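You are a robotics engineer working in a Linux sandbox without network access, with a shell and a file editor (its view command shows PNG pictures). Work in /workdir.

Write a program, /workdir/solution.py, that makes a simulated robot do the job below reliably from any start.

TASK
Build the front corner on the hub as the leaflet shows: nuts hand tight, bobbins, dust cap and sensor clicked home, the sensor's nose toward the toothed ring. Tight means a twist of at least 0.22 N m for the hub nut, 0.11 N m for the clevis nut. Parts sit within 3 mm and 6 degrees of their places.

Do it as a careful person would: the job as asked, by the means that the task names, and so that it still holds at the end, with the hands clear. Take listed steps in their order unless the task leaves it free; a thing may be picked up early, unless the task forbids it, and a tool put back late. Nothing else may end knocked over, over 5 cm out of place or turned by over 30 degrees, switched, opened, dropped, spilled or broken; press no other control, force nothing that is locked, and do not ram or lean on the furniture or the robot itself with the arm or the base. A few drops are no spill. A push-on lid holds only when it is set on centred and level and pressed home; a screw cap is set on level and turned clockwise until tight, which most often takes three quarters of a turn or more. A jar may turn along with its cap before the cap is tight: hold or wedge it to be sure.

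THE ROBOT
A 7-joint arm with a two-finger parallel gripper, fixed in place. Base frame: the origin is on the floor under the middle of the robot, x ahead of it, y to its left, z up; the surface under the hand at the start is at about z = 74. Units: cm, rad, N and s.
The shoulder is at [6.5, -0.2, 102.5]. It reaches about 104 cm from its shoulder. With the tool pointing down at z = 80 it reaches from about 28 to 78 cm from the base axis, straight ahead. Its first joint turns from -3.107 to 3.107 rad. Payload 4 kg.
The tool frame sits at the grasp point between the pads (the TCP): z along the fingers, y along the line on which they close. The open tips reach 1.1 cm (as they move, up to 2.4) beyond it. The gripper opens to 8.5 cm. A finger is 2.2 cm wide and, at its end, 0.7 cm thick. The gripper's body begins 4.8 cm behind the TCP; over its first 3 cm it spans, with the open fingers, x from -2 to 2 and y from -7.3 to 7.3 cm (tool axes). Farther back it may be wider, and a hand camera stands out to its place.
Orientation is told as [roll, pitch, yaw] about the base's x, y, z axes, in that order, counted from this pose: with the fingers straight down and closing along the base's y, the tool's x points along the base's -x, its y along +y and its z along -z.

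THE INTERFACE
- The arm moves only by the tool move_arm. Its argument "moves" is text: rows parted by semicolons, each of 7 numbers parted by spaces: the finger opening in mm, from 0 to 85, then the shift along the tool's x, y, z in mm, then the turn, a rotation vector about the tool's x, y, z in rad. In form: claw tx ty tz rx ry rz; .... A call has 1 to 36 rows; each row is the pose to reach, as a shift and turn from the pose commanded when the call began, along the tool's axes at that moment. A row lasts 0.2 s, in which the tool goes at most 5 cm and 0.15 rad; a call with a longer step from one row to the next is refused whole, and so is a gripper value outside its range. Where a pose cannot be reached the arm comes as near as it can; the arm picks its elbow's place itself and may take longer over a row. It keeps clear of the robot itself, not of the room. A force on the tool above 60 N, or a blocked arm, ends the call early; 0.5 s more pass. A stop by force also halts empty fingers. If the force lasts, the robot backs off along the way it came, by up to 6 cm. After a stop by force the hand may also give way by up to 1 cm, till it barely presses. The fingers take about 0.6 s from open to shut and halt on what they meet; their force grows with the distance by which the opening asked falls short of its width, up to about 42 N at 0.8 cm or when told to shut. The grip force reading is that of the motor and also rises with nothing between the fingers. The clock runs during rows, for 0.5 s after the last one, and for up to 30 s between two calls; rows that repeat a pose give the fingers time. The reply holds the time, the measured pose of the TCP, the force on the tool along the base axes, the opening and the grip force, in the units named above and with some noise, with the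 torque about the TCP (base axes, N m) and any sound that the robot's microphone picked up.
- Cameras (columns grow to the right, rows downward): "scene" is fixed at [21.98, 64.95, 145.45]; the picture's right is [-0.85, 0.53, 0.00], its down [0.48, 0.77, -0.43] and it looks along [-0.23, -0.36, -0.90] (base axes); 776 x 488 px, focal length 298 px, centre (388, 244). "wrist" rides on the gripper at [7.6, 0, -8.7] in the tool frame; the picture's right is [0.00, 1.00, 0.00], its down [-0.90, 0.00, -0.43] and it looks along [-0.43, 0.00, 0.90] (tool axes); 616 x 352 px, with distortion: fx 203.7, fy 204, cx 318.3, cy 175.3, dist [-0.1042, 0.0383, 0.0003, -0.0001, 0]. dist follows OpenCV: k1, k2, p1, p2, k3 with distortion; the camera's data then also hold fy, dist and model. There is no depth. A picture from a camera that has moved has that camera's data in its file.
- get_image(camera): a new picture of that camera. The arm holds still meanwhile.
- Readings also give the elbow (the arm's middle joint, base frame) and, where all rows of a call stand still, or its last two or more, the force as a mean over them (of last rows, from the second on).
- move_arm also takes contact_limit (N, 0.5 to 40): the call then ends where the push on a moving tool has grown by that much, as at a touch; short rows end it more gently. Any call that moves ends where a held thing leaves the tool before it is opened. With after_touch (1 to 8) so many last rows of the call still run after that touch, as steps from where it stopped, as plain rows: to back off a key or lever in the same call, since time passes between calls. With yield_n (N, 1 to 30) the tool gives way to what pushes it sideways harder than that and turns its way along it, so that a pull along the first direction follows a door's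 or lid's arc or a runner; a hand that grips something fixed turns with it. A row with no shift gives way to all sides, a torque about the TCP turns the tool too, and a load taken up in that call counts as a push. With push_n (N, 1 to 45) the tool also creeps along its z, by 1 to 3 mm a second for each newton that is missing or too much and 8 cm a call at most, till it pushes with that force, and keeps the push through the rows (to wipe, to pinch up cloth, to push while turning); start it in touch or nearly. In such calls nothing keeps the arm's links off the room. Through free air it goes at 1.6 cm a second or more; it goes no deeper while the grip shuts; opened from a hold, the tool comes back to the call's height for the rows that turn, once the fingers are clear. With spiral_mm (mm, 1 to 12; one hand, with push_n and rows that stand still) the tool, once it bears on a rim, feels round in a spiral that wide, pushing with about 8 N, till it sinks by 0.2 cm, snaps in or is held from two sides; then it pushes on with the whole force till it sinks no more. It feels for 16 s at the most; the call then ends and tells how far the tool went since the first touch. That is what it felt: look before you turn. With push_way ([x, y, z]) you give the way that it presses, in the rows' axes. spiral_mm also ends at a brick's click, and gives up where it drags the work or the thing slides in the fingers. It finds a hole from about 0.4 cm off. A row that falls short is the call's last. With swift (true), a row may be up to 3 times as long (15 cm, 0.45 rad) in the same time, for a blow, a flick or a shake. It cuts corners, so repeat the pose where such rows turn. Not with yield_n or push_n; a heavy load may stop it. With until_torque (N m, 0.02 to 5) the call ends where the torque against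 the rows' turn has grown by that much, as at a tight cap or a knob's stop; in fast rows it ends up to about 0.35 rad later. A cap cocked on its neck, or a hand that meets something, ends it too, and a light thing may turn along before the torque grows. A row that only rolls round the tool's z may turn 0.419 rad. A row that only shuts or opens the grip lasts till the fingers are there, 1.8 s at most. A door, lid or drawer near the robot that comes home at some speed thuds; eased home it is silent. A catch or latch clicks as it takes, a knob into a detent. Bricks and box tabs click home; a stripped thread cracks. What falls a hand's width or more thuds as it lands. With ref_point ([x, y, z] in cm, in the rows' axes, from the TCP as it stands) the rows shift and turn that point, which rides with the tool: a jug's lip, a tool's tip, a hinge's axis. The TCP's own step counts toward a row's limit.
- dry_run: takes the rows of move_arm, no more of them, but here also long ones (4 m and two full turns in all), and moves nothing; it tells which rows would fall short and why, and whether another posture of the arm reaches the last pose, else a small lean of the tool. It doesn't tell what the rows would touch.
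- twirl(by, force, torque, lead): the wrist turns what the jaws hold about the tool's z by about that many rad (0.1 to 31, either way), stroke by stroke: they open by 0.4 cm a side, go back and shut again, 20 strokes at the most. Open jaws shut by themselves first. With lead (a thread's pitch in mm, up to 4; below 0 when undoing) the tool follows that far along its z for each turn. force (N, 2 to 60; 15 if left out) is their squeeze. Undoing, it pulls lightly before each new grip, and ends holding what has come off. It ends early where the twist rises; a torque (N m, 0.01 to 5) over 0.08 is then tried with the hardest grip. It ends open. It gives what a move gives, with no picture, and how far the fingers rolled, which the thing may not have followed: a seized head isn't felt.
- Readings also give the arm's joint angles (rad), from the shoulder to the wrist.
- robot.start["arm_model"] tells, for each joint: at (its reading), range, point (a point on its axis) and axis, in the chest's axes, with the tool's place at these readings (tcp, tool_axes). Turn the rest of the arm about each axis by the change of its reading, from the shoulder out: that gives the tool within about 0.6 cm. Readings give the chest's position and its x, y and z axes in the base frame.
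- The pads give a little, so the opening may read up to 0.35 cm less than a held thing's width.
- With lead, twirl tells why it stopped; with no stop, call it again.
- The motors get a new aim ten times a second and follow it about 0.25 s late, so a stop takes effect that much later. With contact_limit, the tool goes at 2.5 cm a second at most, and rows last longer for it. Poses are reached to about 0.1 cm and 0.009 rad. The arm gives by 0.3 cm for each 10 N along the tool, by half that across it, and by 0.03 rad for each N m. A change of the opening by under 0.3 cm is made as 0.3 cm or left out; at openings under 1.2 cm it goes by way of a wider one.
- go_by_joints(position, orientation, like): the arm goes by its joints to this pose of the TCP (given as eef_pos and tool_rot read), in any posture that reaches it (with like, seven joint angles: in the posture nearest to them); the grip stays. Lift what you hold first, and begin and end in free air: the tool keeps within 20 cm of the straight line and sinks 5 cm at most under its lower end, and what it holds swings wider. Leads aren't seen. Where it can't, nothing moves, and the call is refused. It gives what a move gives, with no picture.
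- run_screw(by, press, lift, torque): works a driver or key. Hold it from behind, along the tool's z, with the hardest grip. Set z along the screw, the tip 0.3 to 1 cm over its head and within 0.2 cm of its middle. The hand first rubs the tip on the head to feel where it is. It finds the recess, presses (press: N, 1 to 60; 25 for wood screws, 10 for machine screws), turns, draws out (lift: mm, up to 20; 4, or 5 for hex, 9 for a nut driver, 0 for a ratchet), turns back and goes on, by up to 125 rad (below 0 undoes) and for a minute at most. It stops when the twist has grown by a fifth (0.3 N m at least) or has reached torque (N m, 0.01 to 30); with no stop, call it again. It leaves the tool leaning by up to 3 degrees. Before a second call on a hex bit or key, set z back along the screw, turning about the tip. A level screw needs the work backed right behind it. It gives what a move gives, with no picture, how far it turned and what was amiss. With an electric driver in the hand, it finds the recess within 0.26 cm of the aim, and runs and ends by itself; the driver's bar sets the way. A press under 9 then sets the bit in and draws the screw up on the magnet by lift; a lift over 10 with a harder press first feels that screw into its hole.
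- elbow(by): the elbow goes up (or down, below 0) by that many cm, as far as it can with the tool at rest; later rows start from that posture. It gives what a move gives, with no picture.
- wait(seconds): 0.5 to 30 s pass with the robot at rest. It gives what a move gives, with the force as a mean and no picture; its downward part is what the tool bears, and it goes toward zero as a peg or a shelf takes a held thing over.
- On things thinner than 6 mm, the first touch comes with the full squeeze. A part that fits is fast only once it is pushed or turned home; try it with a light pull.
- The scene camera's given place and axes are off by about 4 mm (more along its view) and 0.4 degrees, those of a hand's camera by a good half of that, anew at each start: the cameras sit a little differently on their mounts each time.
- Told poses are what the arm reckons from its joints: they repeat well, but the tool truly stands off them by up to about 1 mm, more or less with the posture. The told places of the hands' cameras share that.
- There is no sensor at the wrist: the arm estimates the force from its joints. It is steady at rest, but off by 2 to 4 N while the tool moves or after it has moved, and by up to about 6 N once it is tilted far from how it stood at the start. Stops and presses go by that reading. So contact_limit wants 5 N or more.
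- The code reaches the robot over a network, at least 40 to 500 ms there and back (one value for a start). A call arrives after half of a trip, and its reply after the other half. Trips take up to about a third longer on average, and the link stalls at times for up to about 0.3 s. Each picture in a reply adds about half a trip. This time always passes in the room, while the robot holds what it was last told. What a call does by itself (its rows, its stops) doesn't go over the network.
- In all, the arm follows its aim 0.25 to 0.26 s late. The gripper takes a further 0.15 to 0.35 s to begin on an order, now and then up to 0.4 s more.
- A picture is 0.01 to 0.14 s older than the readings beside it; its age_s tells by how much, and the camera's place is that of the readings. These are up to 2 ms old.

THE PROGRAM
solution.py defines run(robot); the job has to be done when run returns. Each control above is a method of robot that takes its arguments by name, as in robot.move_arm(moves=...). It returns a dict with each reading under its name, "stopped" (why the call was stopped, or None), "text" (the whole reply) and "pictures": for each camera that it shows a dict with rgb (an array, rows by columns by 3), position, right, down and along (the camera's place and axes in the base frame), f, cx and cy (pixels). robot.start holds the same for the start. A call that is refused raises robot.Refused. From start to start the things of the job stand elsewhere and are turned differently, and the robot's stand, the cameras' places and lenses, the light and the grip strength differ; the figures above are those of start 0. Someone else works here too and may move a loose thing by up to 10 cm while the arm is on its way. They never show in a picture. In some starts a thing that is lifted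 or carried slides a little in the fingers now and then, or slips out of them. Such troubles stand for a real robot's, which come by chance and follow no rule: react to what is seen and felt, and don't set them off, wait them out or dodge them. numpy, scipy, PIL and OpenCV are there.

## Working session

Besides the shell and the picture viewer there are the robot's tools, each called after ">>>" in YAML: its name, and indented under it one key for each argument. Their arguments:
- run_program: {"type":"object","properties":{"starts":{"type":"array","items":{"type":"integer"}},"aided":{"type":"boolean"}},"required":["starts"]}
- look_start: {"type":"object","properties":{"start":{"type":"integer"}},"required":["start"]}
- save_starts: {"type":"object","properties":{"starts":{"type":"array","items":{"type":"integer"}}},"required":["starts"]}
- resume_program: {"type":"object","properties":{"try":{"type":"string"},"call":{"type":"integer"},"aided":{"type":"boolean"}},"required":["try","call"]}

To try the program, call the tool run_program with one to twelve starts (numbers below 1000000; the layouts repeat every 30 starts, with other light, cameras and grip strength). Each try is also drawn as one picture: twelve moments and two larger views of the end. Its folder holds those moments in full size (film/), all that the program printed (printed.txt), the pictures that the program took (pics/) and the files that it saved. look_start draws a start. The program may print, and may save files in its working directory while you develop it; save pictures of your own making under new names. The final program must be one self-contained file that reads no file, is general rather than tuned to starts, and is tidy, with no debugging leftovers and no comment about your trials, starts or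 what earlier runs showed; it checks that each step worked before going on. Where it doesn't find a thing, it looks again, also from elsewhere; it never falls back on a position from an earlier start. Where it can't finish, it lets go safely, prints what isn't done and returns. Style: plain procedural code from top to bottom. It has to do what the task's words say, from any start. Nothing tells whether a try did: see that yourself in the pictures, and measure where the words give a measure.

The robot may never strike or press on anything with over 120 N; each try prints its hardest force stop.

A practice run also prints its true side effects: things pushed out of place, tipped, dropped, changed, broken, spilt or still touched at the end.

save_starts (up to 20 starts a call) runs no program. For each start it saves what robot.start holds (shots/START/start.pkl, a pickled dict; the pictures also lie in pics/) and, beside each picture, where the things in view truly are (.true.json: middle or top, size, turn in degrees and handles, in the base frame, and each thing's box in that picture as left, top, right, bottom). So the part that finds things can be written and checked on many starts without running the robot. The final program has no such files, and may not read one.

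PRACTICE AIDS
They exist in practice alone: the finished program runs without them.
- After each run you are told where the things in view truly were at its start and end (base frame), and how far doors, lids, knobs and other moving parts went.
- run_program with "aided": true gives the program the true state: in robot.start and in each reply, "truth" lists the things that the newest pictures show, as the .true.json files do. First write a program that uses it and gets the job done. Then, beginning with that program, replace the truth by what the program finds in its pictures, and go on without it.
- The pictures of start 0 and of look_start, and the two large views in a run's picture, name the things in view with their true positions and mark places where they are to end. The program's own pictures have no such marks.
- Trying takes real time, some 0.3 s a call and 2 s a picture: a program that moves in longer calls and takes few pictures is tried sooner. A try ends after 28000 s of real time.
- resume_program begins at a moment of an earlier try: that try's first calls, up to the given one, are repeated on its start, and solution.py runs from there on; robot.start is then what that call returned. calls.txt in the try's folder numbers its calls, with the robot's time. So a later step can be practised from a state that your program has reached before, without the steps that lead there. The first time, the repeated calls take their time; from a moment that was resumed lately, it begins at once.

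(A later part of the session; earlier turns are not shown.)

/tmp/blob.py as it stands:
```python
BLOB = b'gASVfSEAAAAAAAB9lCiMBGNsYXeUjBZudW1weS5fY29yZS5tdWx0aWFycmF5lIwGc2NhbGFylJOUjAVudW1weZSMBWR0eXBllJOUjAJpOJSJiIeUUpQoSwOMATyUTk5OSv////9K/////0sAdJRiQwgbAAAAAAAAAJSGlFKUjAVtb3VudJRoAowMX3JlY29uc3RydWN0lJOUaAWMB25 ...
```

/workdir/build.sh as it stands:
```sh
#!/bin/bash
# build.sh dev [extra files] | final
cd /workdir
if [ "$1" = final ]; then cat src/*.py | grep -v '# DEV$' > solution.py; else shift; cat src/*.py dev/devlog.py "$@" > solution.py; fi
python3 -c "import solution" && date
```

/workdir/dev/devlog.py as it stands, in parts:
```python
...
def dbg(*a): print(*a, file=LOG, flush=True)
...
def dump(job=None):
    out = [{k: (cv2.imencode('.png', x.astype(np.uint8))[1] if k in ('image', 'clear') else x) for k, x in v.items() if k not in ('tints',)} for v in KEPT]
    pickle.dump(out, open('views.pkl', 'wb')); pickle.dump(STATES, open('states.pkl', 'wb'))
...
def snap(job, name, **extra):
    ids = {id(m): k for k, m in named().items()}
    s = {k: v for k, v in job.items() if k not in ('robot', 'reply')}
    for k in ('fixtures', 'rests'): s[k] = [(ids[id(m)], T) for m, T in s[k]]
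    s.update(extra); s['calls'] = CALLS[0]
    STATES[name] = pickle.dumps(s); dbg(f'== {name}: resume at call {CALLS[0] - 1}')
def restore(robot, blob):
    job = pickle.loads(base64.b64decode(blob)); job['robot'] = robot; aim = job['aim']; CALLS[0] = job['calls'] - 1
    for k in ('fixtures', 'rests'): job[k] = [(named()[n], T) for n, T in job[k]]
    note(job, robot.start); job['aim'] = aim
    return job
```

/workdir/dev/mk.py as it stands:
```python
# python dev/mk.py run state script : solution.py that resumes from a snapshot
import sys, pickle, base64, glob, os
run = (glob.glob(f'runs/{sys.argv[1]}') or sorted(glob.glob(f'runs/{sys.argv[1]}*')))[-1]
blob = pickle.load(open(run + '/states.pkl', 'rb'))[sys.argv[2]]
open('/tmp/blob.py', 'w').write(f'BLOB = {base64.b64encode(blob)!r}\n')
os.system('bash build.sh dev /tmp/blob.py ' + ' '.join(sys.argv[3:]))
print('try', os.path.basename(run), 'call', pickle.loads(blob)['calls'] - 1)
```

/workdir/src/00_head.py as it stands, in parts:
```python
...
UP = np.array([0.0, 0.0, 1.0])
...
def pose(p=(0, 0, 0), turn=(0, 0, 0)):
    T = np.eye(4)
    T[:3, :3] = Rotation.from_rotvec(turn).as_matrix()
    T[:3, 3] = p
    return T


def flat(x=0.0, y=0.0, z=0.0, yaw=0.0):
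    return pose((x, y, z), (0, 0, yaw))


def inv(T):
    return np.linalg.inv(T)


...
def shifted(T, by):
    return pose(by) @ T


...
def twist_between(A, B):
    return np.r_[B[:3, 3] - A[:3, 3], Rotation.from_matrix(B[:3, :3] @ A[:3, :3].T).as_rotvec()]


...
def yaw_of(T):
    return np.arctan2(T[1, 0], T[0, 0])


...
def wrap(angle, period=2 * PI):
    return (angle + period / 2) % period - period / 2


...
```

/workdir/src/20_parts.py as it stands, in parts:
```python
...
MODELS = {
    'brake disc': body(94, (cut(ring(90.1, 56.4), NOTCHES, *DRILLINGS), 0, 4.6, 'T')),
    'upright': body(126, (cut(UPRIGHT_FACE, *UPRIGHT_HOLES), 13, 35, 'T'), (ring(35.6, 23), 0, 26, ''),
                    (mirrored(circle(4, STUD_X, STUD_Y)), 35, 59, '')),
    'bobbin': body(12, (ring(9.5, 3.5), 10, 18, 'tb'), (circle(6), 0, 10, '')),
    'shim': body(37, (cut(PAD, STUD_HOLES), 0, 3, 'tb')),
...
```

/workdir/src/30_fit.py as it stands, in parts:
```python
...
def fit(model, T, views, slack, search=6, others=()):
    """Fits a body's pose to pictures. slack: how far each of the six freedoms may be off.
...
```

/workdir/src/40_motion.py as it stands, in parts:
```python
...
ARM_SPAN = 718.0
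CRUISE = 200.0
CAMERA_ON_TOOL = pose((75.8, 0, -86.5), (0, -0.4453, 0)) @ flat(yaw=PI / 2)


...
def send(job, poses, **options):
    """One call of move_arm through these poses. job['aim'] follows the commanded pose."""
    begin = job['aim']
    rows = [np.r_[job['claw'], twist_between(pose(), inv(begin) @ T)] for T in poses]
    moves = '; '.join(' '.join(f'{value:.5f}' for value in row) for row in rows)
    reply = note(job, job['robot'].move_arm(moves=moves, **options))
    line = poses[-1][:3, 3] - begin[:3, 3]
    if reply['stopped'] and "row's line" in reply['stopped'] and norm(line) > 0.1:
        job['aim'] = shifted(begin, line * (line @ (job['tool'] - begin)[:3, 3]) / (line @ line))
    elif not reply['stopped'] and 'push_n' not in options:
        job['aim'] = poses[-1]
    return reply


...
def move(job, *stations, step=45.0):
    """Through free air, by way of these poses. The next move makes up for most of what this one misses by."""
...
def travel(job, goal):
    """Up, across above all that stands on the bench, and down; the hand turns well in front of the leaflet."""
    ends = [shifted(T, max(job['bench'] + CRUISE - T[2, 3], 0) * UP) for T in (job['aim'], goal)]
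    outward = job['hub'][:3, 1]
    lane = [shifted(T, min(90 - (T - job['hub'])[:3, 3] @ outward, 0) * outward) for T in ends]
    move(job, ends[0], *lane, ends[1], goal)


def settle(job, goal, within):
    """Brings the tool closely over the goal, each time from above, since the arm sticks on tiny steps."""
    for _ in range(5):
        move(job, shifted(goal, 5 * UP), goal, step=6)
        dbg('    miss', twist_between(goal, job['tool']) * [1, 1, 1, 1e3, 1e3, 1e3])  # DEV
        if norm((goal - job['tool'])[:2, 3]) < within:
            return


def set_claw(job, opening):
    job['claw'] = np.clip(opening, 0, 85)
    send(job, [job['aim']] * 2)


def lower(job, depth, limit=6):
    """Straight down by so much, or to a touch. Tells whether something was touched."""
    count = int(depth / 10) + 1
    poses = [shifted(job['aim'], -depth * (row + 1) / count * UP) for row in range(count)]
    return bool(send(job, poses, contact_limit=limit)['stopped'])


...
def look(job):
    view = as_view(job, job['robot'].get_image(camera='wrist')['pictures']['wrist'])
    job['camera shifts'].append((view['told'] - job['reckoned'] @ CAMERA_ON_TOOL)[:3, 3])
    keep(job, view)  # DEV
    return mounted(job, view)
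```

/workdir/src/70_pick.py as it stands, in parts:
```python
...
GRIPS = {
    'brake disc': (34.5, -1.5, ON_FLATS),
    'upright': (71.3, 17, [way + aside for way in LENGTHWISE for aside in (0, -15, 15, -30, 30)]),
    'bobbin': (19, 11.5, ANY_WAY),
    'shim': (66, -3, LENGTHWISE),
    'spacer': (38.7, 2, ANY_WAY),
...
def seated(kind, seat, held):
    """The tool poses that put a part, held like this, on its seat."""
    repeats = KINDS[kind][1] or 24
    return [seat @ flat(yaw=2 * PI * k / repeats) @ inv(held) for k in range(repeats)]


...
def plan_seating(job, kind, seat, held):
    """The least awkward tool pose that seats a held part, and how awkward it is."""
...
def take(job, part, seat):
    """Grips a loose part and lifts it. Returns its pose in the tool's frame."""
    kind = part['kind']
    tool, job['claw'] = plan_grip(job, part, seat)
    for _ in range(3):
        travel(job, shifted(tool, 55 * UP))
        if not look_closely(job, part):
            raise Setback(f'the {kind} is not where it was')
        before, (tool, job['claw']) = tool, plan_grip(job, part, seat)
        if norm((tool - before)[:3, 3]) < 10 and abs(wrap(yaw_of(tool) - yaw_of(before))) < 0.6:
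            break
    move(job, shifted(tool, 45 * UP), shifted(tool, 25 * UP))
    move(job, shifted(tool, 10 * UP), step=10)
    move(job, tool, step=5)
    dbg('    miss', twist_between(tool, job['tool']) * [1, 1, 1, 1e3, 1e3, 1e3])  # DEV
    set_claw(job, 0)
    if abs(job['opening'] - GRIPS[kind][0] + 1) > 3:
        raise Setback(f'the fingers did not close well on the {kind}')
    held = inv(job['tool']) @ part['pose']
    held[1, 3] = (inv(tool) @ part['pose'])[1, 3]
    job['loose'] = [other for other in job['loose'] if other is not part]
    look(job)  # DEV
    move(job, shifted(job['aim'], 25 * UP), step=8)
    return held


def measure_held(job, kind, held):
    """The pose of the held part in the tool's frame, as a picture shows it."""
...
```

```bash
cd /workdir && ./L 017 | sed 's/ w=[^ ]*//; s/ M=[^ ]*//; s/ q3=[^ ]*//' | awk 'NR<32 || !/#/'
```

```text
runs/017_start0
  #124 t=199 restore p=-48.2,-27.6,86.7 F=-0.6,0.5,-1.1 o=27.6 g=0 taken
  #125 t=203 move<travel p=-49.1,-28.1,89.2 F=-0.2,-0.5,-0.2 o=30.3 g=0 
  #126 t=205 move<pull p=-48.4,-28.4,72.8 F=-1.0,-0.1,0.8 o=30.3 g=0 
  #127 t=206 set_claw<pull p=-49.3,-28.0,73.2 F=-2.8,0.9,0.4 o=18.9 g=42 
  #128 t=207 pull p=-49.3,-28.0,73.3 F=-3.5,1.7,-4.9 o=18.9 g=42 
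  #129 t=208 pull p=-49.3,-28.0,73.2 F=-3.3,-0.3,0.4 o=18.9 g=42 
  #130 t=209 set_claw<pull p=-48.1,-28.0,73.0 F=-1.4,-0.1,-0.5 o=30.3 g=0 
  #131 t=210 move<pull p=-48.1,-28.0,90.3 F=-0.7,0.7,-1.2 o=30.3 g=0 
  #132 t=215 move<travel p=48.1,27.6,90.5 F=-0.6,0.6,-0.2 o=30.3 g=0 
  #133 t=217 move<pull p=48.9,28.5,73.3 F=-0.6,-0.1,0.4 o=30.3 g=0 
  #134 t=218 set_claw<pull p=48.8,28.5,73.4 F=-0.6,-0.1,0.6 o=18.9 g=42 
  #135 t=219 pull p=48.8,28.5,75.7 F=-0.4,-0.3,-1.0 o=18.9 g=42 
  #136 t=220 pull p=48.8,28.7,73.4 F=-0.5,0.1,0.5 o=18.9 g=42 
  #137 t=222 set_claw<pull p=48.8,28.7,73.4 F=-0.4,0.1,0.3 o=30.3 g=0 
  #138 t=223 move<pull p=48.7,27.7,90.1 F=-0.4,0.6,-1.5 o=30.3 g=0 
  #139 t=227 move<travel p=48.7,27.8,90.0 F=-0.5,-0.4,-0.4 o=0.0 g=31 
  #140 t=228 lower p=49.2,28.6,81.3 F=-0.1,0.1,2.0 o=0.0 g=32 stopped in row 2: touch
  #141 t=230  p=49.2,29.1,81.0 F=0.1,-3.0,14.7 o=0.0 g=32 
  #142 t=231  p=49.2,29.2,80.8 F=1.1,-6.8,26.0 o=0.0 g=32 
  #143 t=233  p=49.2,28.5,79.7 F=1.4,-11.5,34.9 o=0.0 g=32 heard: snap
  #144 t=234  p=49.3,28.5,79.6 F=1.6,-15.1,44.6 o=0.0 g=32 
  #145 t=235 move p=48.3,28.5,91.9 F=-1.3,0.6,-0.4 o=0.0 g=31 
  #146 t=240 move<travel p=-48.7,-28.3,89.9 F=-0.1,-0.8,-0.3 o=0.0 g=31 
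  #147 t=241 lower p=-49.1,-28.9,79.7 F=0.4,-0.6,1.5 o=0.0 g=31 stopped in row 2: touch
  #148 t=243  p=-49.1,-28.7,79.6 F=0.1,-5.2,14.9 o=0.0 g=32 
  #149 t=244  p=-49.1,-28.7,79.5 F=1.2,-8.7,25.3 o=0.0 g=32 
  #150 t=246  p=-49.1,-28.7,79.5 F=1.8,-11.9,34.4 o=0.0 g=32 
  #151 t=247  p=-49.0,-28.8,79.4 F=2.7,-15.2,44.7 o=0.0 g=32 
  #152 t=248 move p=-48.9,-27.8,93.3 F=-0.4,0.2,-0.4 o=0.0 g=31 
  #153 t=250 move p=-48.8,-28.3,110.5 F=-0.5,0.1,-0.5 o=0.0 g=31 
RES updown 
 [[-0.  -0.2 -0.2 -0.1 -0.2 -0.  -0.1 -0.1  0.5  0.3  0.1  0.7  0.8  0.4]
 [-0.  -0.   0.   0.3  0.5  0.4  0.6  0.2 -0.1  0.3  0.4  0.7  0.   0.7]
 [ 0.6  0.   0.2  0.4  0.1  0.2  0.6  0.2  0.   0.1  0.5  0.4  0.1  0.4]]
RES slow 
 [[ 0.5  0.7  0.7  0.8  0.8  0.9  0.7  0.6  0.3  0.4  0.2 -0.   1.1  0.9]
 [ 0.8  0.7  0.5  0.6  0.2  0.3  0.1  0.1  0.3  0.6  0.5  0.5  0.9  0.9]
 [-0.1  0.   0.5  0.  -0.3 -0.4 -0.3  0.   0.3 -0.4 -0.3  0.  -0.2  0.1]]
```

```bash
cd /workdir
python3 - <<'EOF'
s = open('src/40_motion.py').read()
s = s.replace("""    elif not reply['stopped'] and 'push_n' not in options:
""", """    elif 'push_n' in options:
        job['aim'] = shifted(job['tool'], -GIVE * max(reply['wrist_force'][2], 0) * UP)
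    elif not reply['stopped']:
""").replace("CRUISE = 200.0\n", "CRUISE = 200.0\nGIVE = 0.55  # mm for each newton\n").replace("for _ in range(5):\n        move(job, shifted(goal, 5", "for _ in range(3):\n        move(job, shifted(goal, 5")
open('src/40_motion.py', 'w').write(s)
EOF
cat > dev/put.py <<'EOF'
def put(job, K, seat, entry, open_=True):
    snap(job, 'before ' + K + str(len(STATES)))
    part = [p for p in job['loose'] if p['kind'] == K][0]
    held = take(job, part, seat)
    tool = plan_seating(job, K, seat, held)[1]
    up = job['bench'] + entry - seat[2, 3]
    travel(job, shifted(tool, (up + 12) * UP))
    held = measure_held(job, K, held)
    tool = min(seated(K, seat, held), key=lambda T: abs(wrap(yaw_of(T) - yaw_of(tool))))
    settle(job, shifted(tool, (up + 3) * UP), 0.55)
    snap(job, 'over ' + K + str(len(STATES)), held=held, seatedtool=tool)
    lower(job, up + 8)
    dbg('RES', K, 'stopped with part at', (inv(job['hub']) @ job['tool'] @ held)[:3, 3])
    if not open_: return held
    set_claw(job, GRIPS[K][0] + 8)
    move(job, shifted(job['aim'], 60 * UP))
    v = look(job)
    T, q = max((fit(MODELS[K], shifted(tool @ held, dz * UP), [v], (.5, .5, 5, .01, .01, .03), 4, job['fixtures']) for dz in (0, 4, 8, 12)), key=lambda r: r[1]); v['fits'].append((K, T))
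    dbg('RES', K, round(q, 2), twist_between(pose(), inv(job['hub']) @ T))
    job['fixtures'].append((MODELS[K], T))
    return T
EOF
cat > dev/e13.py <<'EOF'
def run(robot):
    job = restore(robot, BLOB); H = job['hub']
    try:
        for K, z in (('seal ring', 53), ('bearing', 61), ('spacer', 74), ('upright', 62), ('bearing', 88), ('toothed ring', 101)):
            put(job, K, H @ flat(z=z), 135)
        snap(job, 'stack')
    finally:
        dump()
EOF
python3 dev/mk.py 016 two dev/put.py dev/e13.py
```

```text
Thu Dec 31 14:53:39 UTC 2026
try 016_start0 call 124
```

>>> resume_program:
  try: "016_start0"
  call: 124

```text
start 0: the program crashed; ended at 212 s after 6 calls; force stops 0; side effects: fc seal is still touched; picture: runs/018_start0/film.png
truly, at the start (base frame, cm): floating brake disc middle [22.6, 65.4, 75.8], turned -20.0 degrees; seal ring middle [12.8, 51.4, 74.4], turned -176.0 degrees; wheel bearing middle [29.4, 29.7, 74.6], turned -55.0 degrees; bearing spacer middle [22.8, 39.1, 74.7], turned 105.0 degrees; front upright middle [75.8, 32.1, 76.9], turned -79.0 degrees; wheel bearing middle [54.4, 48.0, 74.6], turned -110.0 degrees; toothed speed ring middle [38.9, 24.8, 74.5], turned -76.0 degrees; camber shim middle [68.6, 19.1, 75.3], turned 21.0 degrees; ball joint clevis middle [49.6, 12.0, 74.6], turned 87.0 degrees; drive bobbin middle [-2.0, 58.9, 75.4], turned -47.0 degrees; drive bobbin middle [0.9, 55.9, 75.4], turned -47.0 degrees; drive bobbin middle [3.8, 52.8, 75.4], turned -47.0 degrees; drive bobbin middle [1.1, 61.8, 75.4], turned -47.0 degrees; drive bobbin middle [4.0, 58.7, 75.4], turned -47.0 degrees; drive bobbin middle [6.8, 55.7, 75.4], turned -47.0 degrees; hub nut middle [43.1, 17.3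, 74.6], turned -36.0 degrees
truly, at the end (base frame, cm): floating brake disc middle [37.5, 44.6, 78.4], turned -45.0 degrees; seal ring middle [12.7, 51.5, 74.4], turned -174.0 degrees; wheel bearing middle [29.4, 29.7, 74.6], turned -55.0 degrees; bearing spacer middle [22.8, 39.1, 74.7], turned 105.0 degrees; front upright middle [75.8, 32.1, 76.9], turned -79.0 degrees; wheel bearing middle [54.4, 48.0, 74.6], turned -110.0 degrees; toothed speed ring middle [38.9, 24.8, 74.5], turned -76.0 degrees; camber shim middle [68.6, 19.1, 75.3], turned 21.0 degrees; ball joint clevis middle [49.6, 12.0, 74.6], turned 87.0 degrees; drive bobbin middle [32.1, 46.1, 78.7], turned -92.0 degrees; drive bobbin middle [42.9, 43.1, 78.8], turned -124.0 degrees; drive bobbin middle [3.8, 52.8, 75.4], turned -47.0 degrees; drive bobbin middle [1.1, 61.8, 75.4], turned -47.0 degrees; drive bobbin middle [4.0, 58.7, 75.4], turned -47.0 degrees; drive bobbin middle [6.8, 55.7, 75.4], turned -47.0 degrees; hub nut middle [43.1, 17.3, 74.6], turned -36.0 degrees
Traceback (most recent call last):
  File "solution.py", line 969, in run
    put(job, K, H @ flat(z=z), 135)
    ~~~^^^^^^^^^^^^^^^^^^^^^^^^^^^^
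  File "solution.py", line 947, in put
    held = take(job, part, seat)
  File "solution.py", line 889, in take
    raise Setback(f'the fingers did not close well on the {kind}')
<run_path>.Setback: the fingers did not close well on the seal ring
```

```bash
cd /workdir && ./L 018 | sed 's/ M=[^ ]*//; s/ q3=[^ ]*//' | grep -v 'move<take.*g=[0-9]* $\|move<settle.*g=[0-9]* $\|miss\|move<travel.*g=[0-9]* $'
```

```text
runs/018_start0
  #124 t=199 restore p=-48.1,-27.5,87.1 w=-0.53 F=-0.6,0.5,-1.1 o=27.6 g=0 taken
== before seal ring0: resume at call 124
    close seal ring [(0.87, array([-0.08, -0.24,  0.18, -0.  , -0.  , -0.  ]))]
  #130 t=212 set_claw<take p=-224.0,-126.8,23.8 w=0.13 F=-0.3,-0.1,2.9 o=27.3 g=38 
  File "solution.py", line 947, in put
    held = take(job, part, seat)
  File "solution.py", line 889, in take
    raise Setback(f'the fingers did not close well on the {kind}')
<run_path>.Setback: the fingers did not close well on the seal ring
```

```bash
cd /workdir && wc -l src/* && cat build.sh && cat src/00_head.py src/10_shapes.py src/20_parts.py
```

```text
   78 src/00_head.py
  110 src/10_shapes.py
   83 src/20_parts.py
  108 src/30_fit.py
  156 src/40_motion.py
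  108 src/50_hub.py
  113 src/60_find.py
  150 src/70_pick.py
  906 total
#!/bin/bash
# build.sh dev [extra files] | final
cd /workdir
if [ "$1" = final ]; then cat src/*.py | grep -v '# DEV$' > solution.py; else shift; cat src/*.py dev/devlog.py "$@" > solution.py; fi
python3 -c "import solution" && date
"""Builds the front corner on the hub, step by step as the leaflet shows.

Lengths are in mm and poses are 4 x 4 matrices in the base frame. Parts are found by colour and
outline in the wrist camera's pictures, and measured by fitting their edges to those pictures.
"""
import cv2
import numpy as np
from scipy.spatial.transform import Rotation

PI = np.pi
UP = np.array([0.0, 0.0, 1.0])


class Setback(Exception):
    """A step did not work out."""


# ---------------------------------------------------------------- poses

def pose(p=(0, 0, 0), turn=(0, 0, 0)):
    T = np.eye(4)
    T[:3, :3] = Rotation.from_rotvec(turn).as_matrix()
    T[:3, 3] = p
    return T


def flat(x=0.0, y=0.0, z=0.0, yaw=0.0):
    return pose((x, y, z), (0, 0, yaw))


def inv(T):
    return np.linalg.inv(T)


def apply(T, points):
    return np.asarray(points, float) @ T[:3, :3].T + T[:3, 3]


def shifted(T, by):
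    return pose(by) @ T


def nudged(T, twist):
    """T shifted by twist[:3] and turned about its own origin by twist[3:], along the base axes."""
    moved = pose(turn=twist[3:]) @ T
    moved[:3, 3] = T[:3, 3] + twist[:3]
    return moved


def twist_between(A, B):
    return np.r_[B[:3, 3] - A[:3, 3], Rotation.from_matrix(B[:3, :3] @ A[:3, :3].T).as_rotvec()]


def lever(A, B):
    """Takes a twist about the origin of A to the same twist about the origin of B."""
    return np.block([[np.eye(3), np.cross(np.eye(3), (A - B)[:3, 3])], [np.zeros((3, 3)), np.eye(3)]])


def yaw_of(T):
    return np.arctan2(T[1, 0], T[0, 0])


def lean_of(T):
    return np.arccos(np.clip(abs(T[2, 2]), 0, 1))


def wrap(angle, period=2 * PI):
    return (angle + period / 2) % period - period / 2


def heading(angle):
    return np.array([np.cos(angle), np.sin(angle), 0.0])


def norm(v):
    return np.linalg.norm(v, axis=-1)


# ---------------------------------------------------------------- outlines, as signed distances

def circle(r, cx=0.0, cy=0.0):
    return lambda x, y: np.hypot(x - cx, y - cy) - r


def box(x0, x1, y0, y1, corner=0.0):
    def distance(x, y):
        dx = np.maximum(x0 - x, x - x1) + corner
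        dy = np.maximum(y0 - y, y - y1) + corner
        return np.hypot(np.maximum(dx, 0), np.maximum(dy, 0)) + np.minimum(np.maximum(dx, dy), 0) - corner
    return distance


def repeated(shape, count, phase=0.0):
    def distance(x, y):
        r, angle = np.hypot(x, y), wrap(np.arctan2(y, x) - phase, 2 * PI / count)
        return shape(r * np.cos(angle), r * np.sin(angle))
    return distance


def mirrored(shape):
    return lambda x, y: shape(x, np.abs(y))


def joined(*shapes):
    return lambda x, y: np.min([shape(x, y) for shape in shapes], axis=0)


def cut(shape, *holes):
    return lambda x, y: np.maximum(shape(x, y), -joined(*holes)(x, y))


def ring(outer, inner):
    return cut(circle(outer), circle(inner))


def hexagon(flats):
    return repeated(lambda x, y: x - flats / 2, 6)


def taper(x0, half0, x1, half1):
    return lambda x, y: np.max([x0 - x, x - x1, np.abs(y) - np.interp(x, (x0, x1), (half0, half1))], axis=0)


def gear(root, tip, teeth):
    def distance(x, y):
        rise = np.clip(1.25 - 1.7 * np.abs(wrap(teeth * np.arctan2(y, x))) / PI, 0, 1)
        return np.hypot(x, y) - root - (tip - root) * rise
    return distance


def outline(shape, grid, reach, cell, spacing):
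    """Points along a shape's outline, and the outward normals there."""
    loops = cv2.findContours((grid < 0).astype(np.uint8), cv2.RETR_LIST, cv2.CHAIN_APPROX_NONE)[0]
    picks = [loop[np.linspace(0, len(loop), max(8, int(len(loop) * cell / spacing)), False).astype(int), 0]
             for loop in loops if len(loop) > 8]
    points = np.vstack(picks) * cell - reach
    for _ in range(4):
        x, y = points.T
        slope = np.c_[shape(x + 0.05, y) - shape(x - 0.05, y), shape(x, y + 0.05) - shape(x, y - 0.05)] / 0.1
        size = np.maximum(norm(slope), 0.3)[:, None]
        points = points - shape(x, y)[:, None] * slope / size ** 2
    return points, slope / size


def body(reach, *layers):
    """A body made of layers (outline, bottom, top, edges), all within reach of its axis.

    The edges that show in a picture: T all of the top outline, t and b the top and the bottom
    outline where they stand out against what is behind them.
    """
    cell, spacing = max(0.2, reach / 200), np.clip(reach / 40, 0.6, 1.6)
    axis = np.arange(-reach, reach + cell, cell)
    grids, rows = [], [np.zeros((0, 8))]
    for shape, bottom, top, edges in layers:
        grids.append(shape(*np.meshgrid(axis, axis)).astype(np.float32))
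        for edge in edges:
            points, normals = outline(shape, grids[-1], reach, cell, spacing)
            tags = [bottom if edge == 'b' else top, 0, edge == 'T', len(grids) - 1]
            tags = np.tile(tags, (len(points), 1))
            rows.append(np.c_[points, tags[:, 0], normals, tags[:, 1:]])
    rows = np.vstack(rows)
    return dict(layers=layers, grids=grids, reach=reach, cell=cell, points=rows[:, :3], normals=rows[:, 3:6],
                creased=rows[:, 6] > 0, layer=rows[:, 7].astype(int), height=max(layer[2] for layer in layers))


def inside(model, layer, points, margin=0.0):
    grid = model['grids'][layer]
    index = np.rint((points[..., :2] + model['reach']) / model['cell']).astype(int)
    near = np.clip(index, 0, len(grid) - 1)
    return grid[near[..., 1], near[..., 0]] + norm(index - near) * model['cell'] < margin


def pierces(model, starts, ways, near, far):
    """Which of the rays, given in the body's frame, pass through it between these distances."""
    hit = np.zeros(len(starts), bool)
    rise = np.where(np.abs(ways[:, 2]) < 1e-3, 1e-3, ways[:, 2])
    middle = -np.sum(starts * ways, axis=1)
    span = model['reach'] + model['height']
    for layer, (_, bottom, top, _) in enumerate(model['layers']):
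        a, b = (bottom + 0.03 - starts[:, 2]) / rise, (top - 0.03 - starts[:, 2]) / rise
        first = np.maximum(np.maximum(np.minimum(a, b), near), middle - span)
        last = np.minimum(np.minimum(np.maximum(a, b), far), middle + span)
        test = np.flatnonzero((last > first) & ~hit)
        steps = first[test, None] + (last - first)[test, None] * np.linspace(0, 1, 10)
        hit[test] = inside(model, layer, starts[test, None] + steps[..., None] * ways[test, None], -0.1).any(axis=1)
    return hit


# ---------------------------------------------------------------- the things of the job

STUD_X, STUD_Y = -80.0, 22.0
BOBBIN_CIRCLE = 56.1
NOTCHES = repeated(circle(6.35, BOBBIN_CIRCLE), 6, PI / 6)
STUD_HOLES = mirrored(circle(4.25, 0, STUD_Y))
PAD = box(-15, 15, -33, 33, 5.3)
DRILLINGS = [repeated(circle(2.1, 69.15 + 7 * row), 18, np.radians(5 * row)) for row in range(3)]
UPRIGHT_FACE = joined(circle(35.65), box(-70, 39, -19.1, 19.1), taper(38.3, 19.1, 110, 13), circle(13, 110),
                      box(-97, -63, -34, 34, 6))
UPRIGHT_HOLES = [circle(29.5), circle(8.7, -50), circle(5.2, 45), circle(7.8, 67), circle(6.3, 87), circle(5.3, 110)]

# The hub's frame lies on the bench under the spindle, with x toward the tall pin.
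HUB = body(140, (box(-86, 127.9, -82, 82), 0, 8.6, 't'), (circle(48), 8.6, 25, ''),
           (repeated(circle(6, 76), 3), 8.6, 41, 't'),
           (cut(circle(55.55), NOTCHES, repeated(circle(7.35, 40), 6)), 42.5, 46.2, 't'),
           (circle(22), 47, 53, ''), (circle(15), 53, 125, ''), (circle(12), 125, 135, ''),
           (circle(9, 110), 8.6, 75, ''), (circle(4.7, 110), 75, 105, ''))

# The leaflet's frame lies in the middle of its foot; it leans back along y.
LEAFLET = body(225, *[(box(-215, 215, 0.45 * z - 3, 200), z, z + 40, '') for z in range(0, 280, 40)])

# A part's frame lies in its underside.
MODELS = {
    'brake disc': body(94, (cut(ring(90.1, 56.4), NOTCHES, *DRILLINGS), 0, 4.6, 'T')),
    'upright': body(126, (cut(UPRIGHT_FACE, *UPRIGHT_HOLES), 13, 35, 'T'), (ring(35.6, 23), 0, 26, ''),
                    (mirrored(circle(4, STUD_X, STUD_Y)), 35, 59, '')),
    'bobbin': body(12, (ring(9.5, 3.5), 10, 18, 'tb'), (circle(6), 0, 10, '')),
    'shim': body(37, (cut(PAD, STUD_HOLES), 0, 3, 'tb')),
    'spacer': body(22, (ring(19.35, 16.0), 0, 14, 'tb')),
    'hub nut': body(27, (cut(hexagon(41), circle(14.7)), 0, 12, 'Tb')),
    'dust cap': body(19, (circle(16), 0, 11, 'tb'), (circle(14), 11, 13.5, 't')),
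    'clevis': body(50, (cut(joined(PAD, mirrored(box(-45.9, 0, 7.9, 15, 1.5)), box(-19, 0, -12, 12)), STUD_HOLES),
                        0, 11.8, 't')),
    'seal ring': body(28, (ring(25.05, 15.4), 1, 6.8, 'tb')),
    'toothed ring': body(31, (cut(gear(24.9, 28, 24), circle(15.4)), 0, 10, 't')),
    'bearing': body(30, (ring(23.9, 19.15), 11.5, 12.7, 'T'), (ring(27.5, 15.3), 0, 11.5, '')),
    'sensor': body(18, (circle(7.9), 12, 34.5, 'tb'), (box(-14.5, -7, -3.9, 3.9), 19, 26.5, 't'),
                   (circle(5), 0, 12, '')),
    'clevis nut': body(11, (circle(3), 11, 11, ''), (cut(hexagon(13.8), circle(4.15)), 0, 11, 'T')),
}

# What these parts are laid out on, roughly.
RESTS = {
    'brake disc': body(100, (circle(96), -16, -1, '')),
    'bobbin': body(35, (circle(32), -5, 9, '')),
    'sensor': body(37, (circle(34), -5, 12, '')),
    'shim': body(37, (box(-22, 22, -20, 20), -12, -1, '')),
}

# How many there are, how often each repeats in a turn, how high it lies over the bench when laid out,
# and the colours of its first layers.
KINDS = {
    'brake disc': (1, 6, 16, ('grey',)),
    'upright': (1, 1, 0, ('grey',)),
    'bobbin': (6, 0, 5, ('red',)),
    'shim': (1, 2, 12, ('purple',)),
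    'spacer': (1, 0, 0, ('green',)),
    'hub nut': (1, 6, 0, ('blue',)),
    'dust cap': (1, 0, 0, ('yellow',)),
    'clevis': (1, 1, 0, ('black',)),
    'seal ring': (1, 0, 0, ('black',)),
    'toothed ring': (1, 24, 0, ('black',)),
    'bearing': (2, 0, 0, ('orange',)),
    'sensor': (1, 1, 5, ('black', 'orange')),
    'clevis nut': (2, 6, 0, ('hollow',)),
}

# Each colour is above zero where it holds. Its arguments tell how much lighter, redder and bluer than
# the bench's wood a pixel is, as logarithms.
COLOURS = {
    'wood': lambda light, red, blue: [0.17 - blue, blue + 0.35, red + 0.2, 0.25 - red, light + 1.0],
    'grey': lambda light, red, blue: [blue - 0.17, 0.55 - blue, -0.07 - red, red + 0.4, light + 0.5],
    'black': lambda light, red, blue: [blue - 0.1, 0.65 - blue, 0.05 - red, red + 0.45, (-0.3 - light) / 2],
    'hollow': lambda light, red, blue: [(-0.85 - light) / 7, 0.45 - red, 0.55 - blue],
    'red': lambda light, red, blue: [(red - 0.6) / 2, 0.6 - blue],
    'orange': lambda light, red, blue: [1.3 * (red + blue - 0.16), red + 0.05, 0.45 - blue, light + 0.9],
    'yellow': lambda light, red, blue: [-0.35 - blue, red + 0.3, light + 0.4],
    'green': lambda light, red, blue: [-0.35 - red, 0.2 - blue],
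    'blue': lambda light, red, blue: [-0.35 - red, blue - 0.55],
    'purple': lambda light, red, blue: [red - 0.02, blue - 0.6],
}
```

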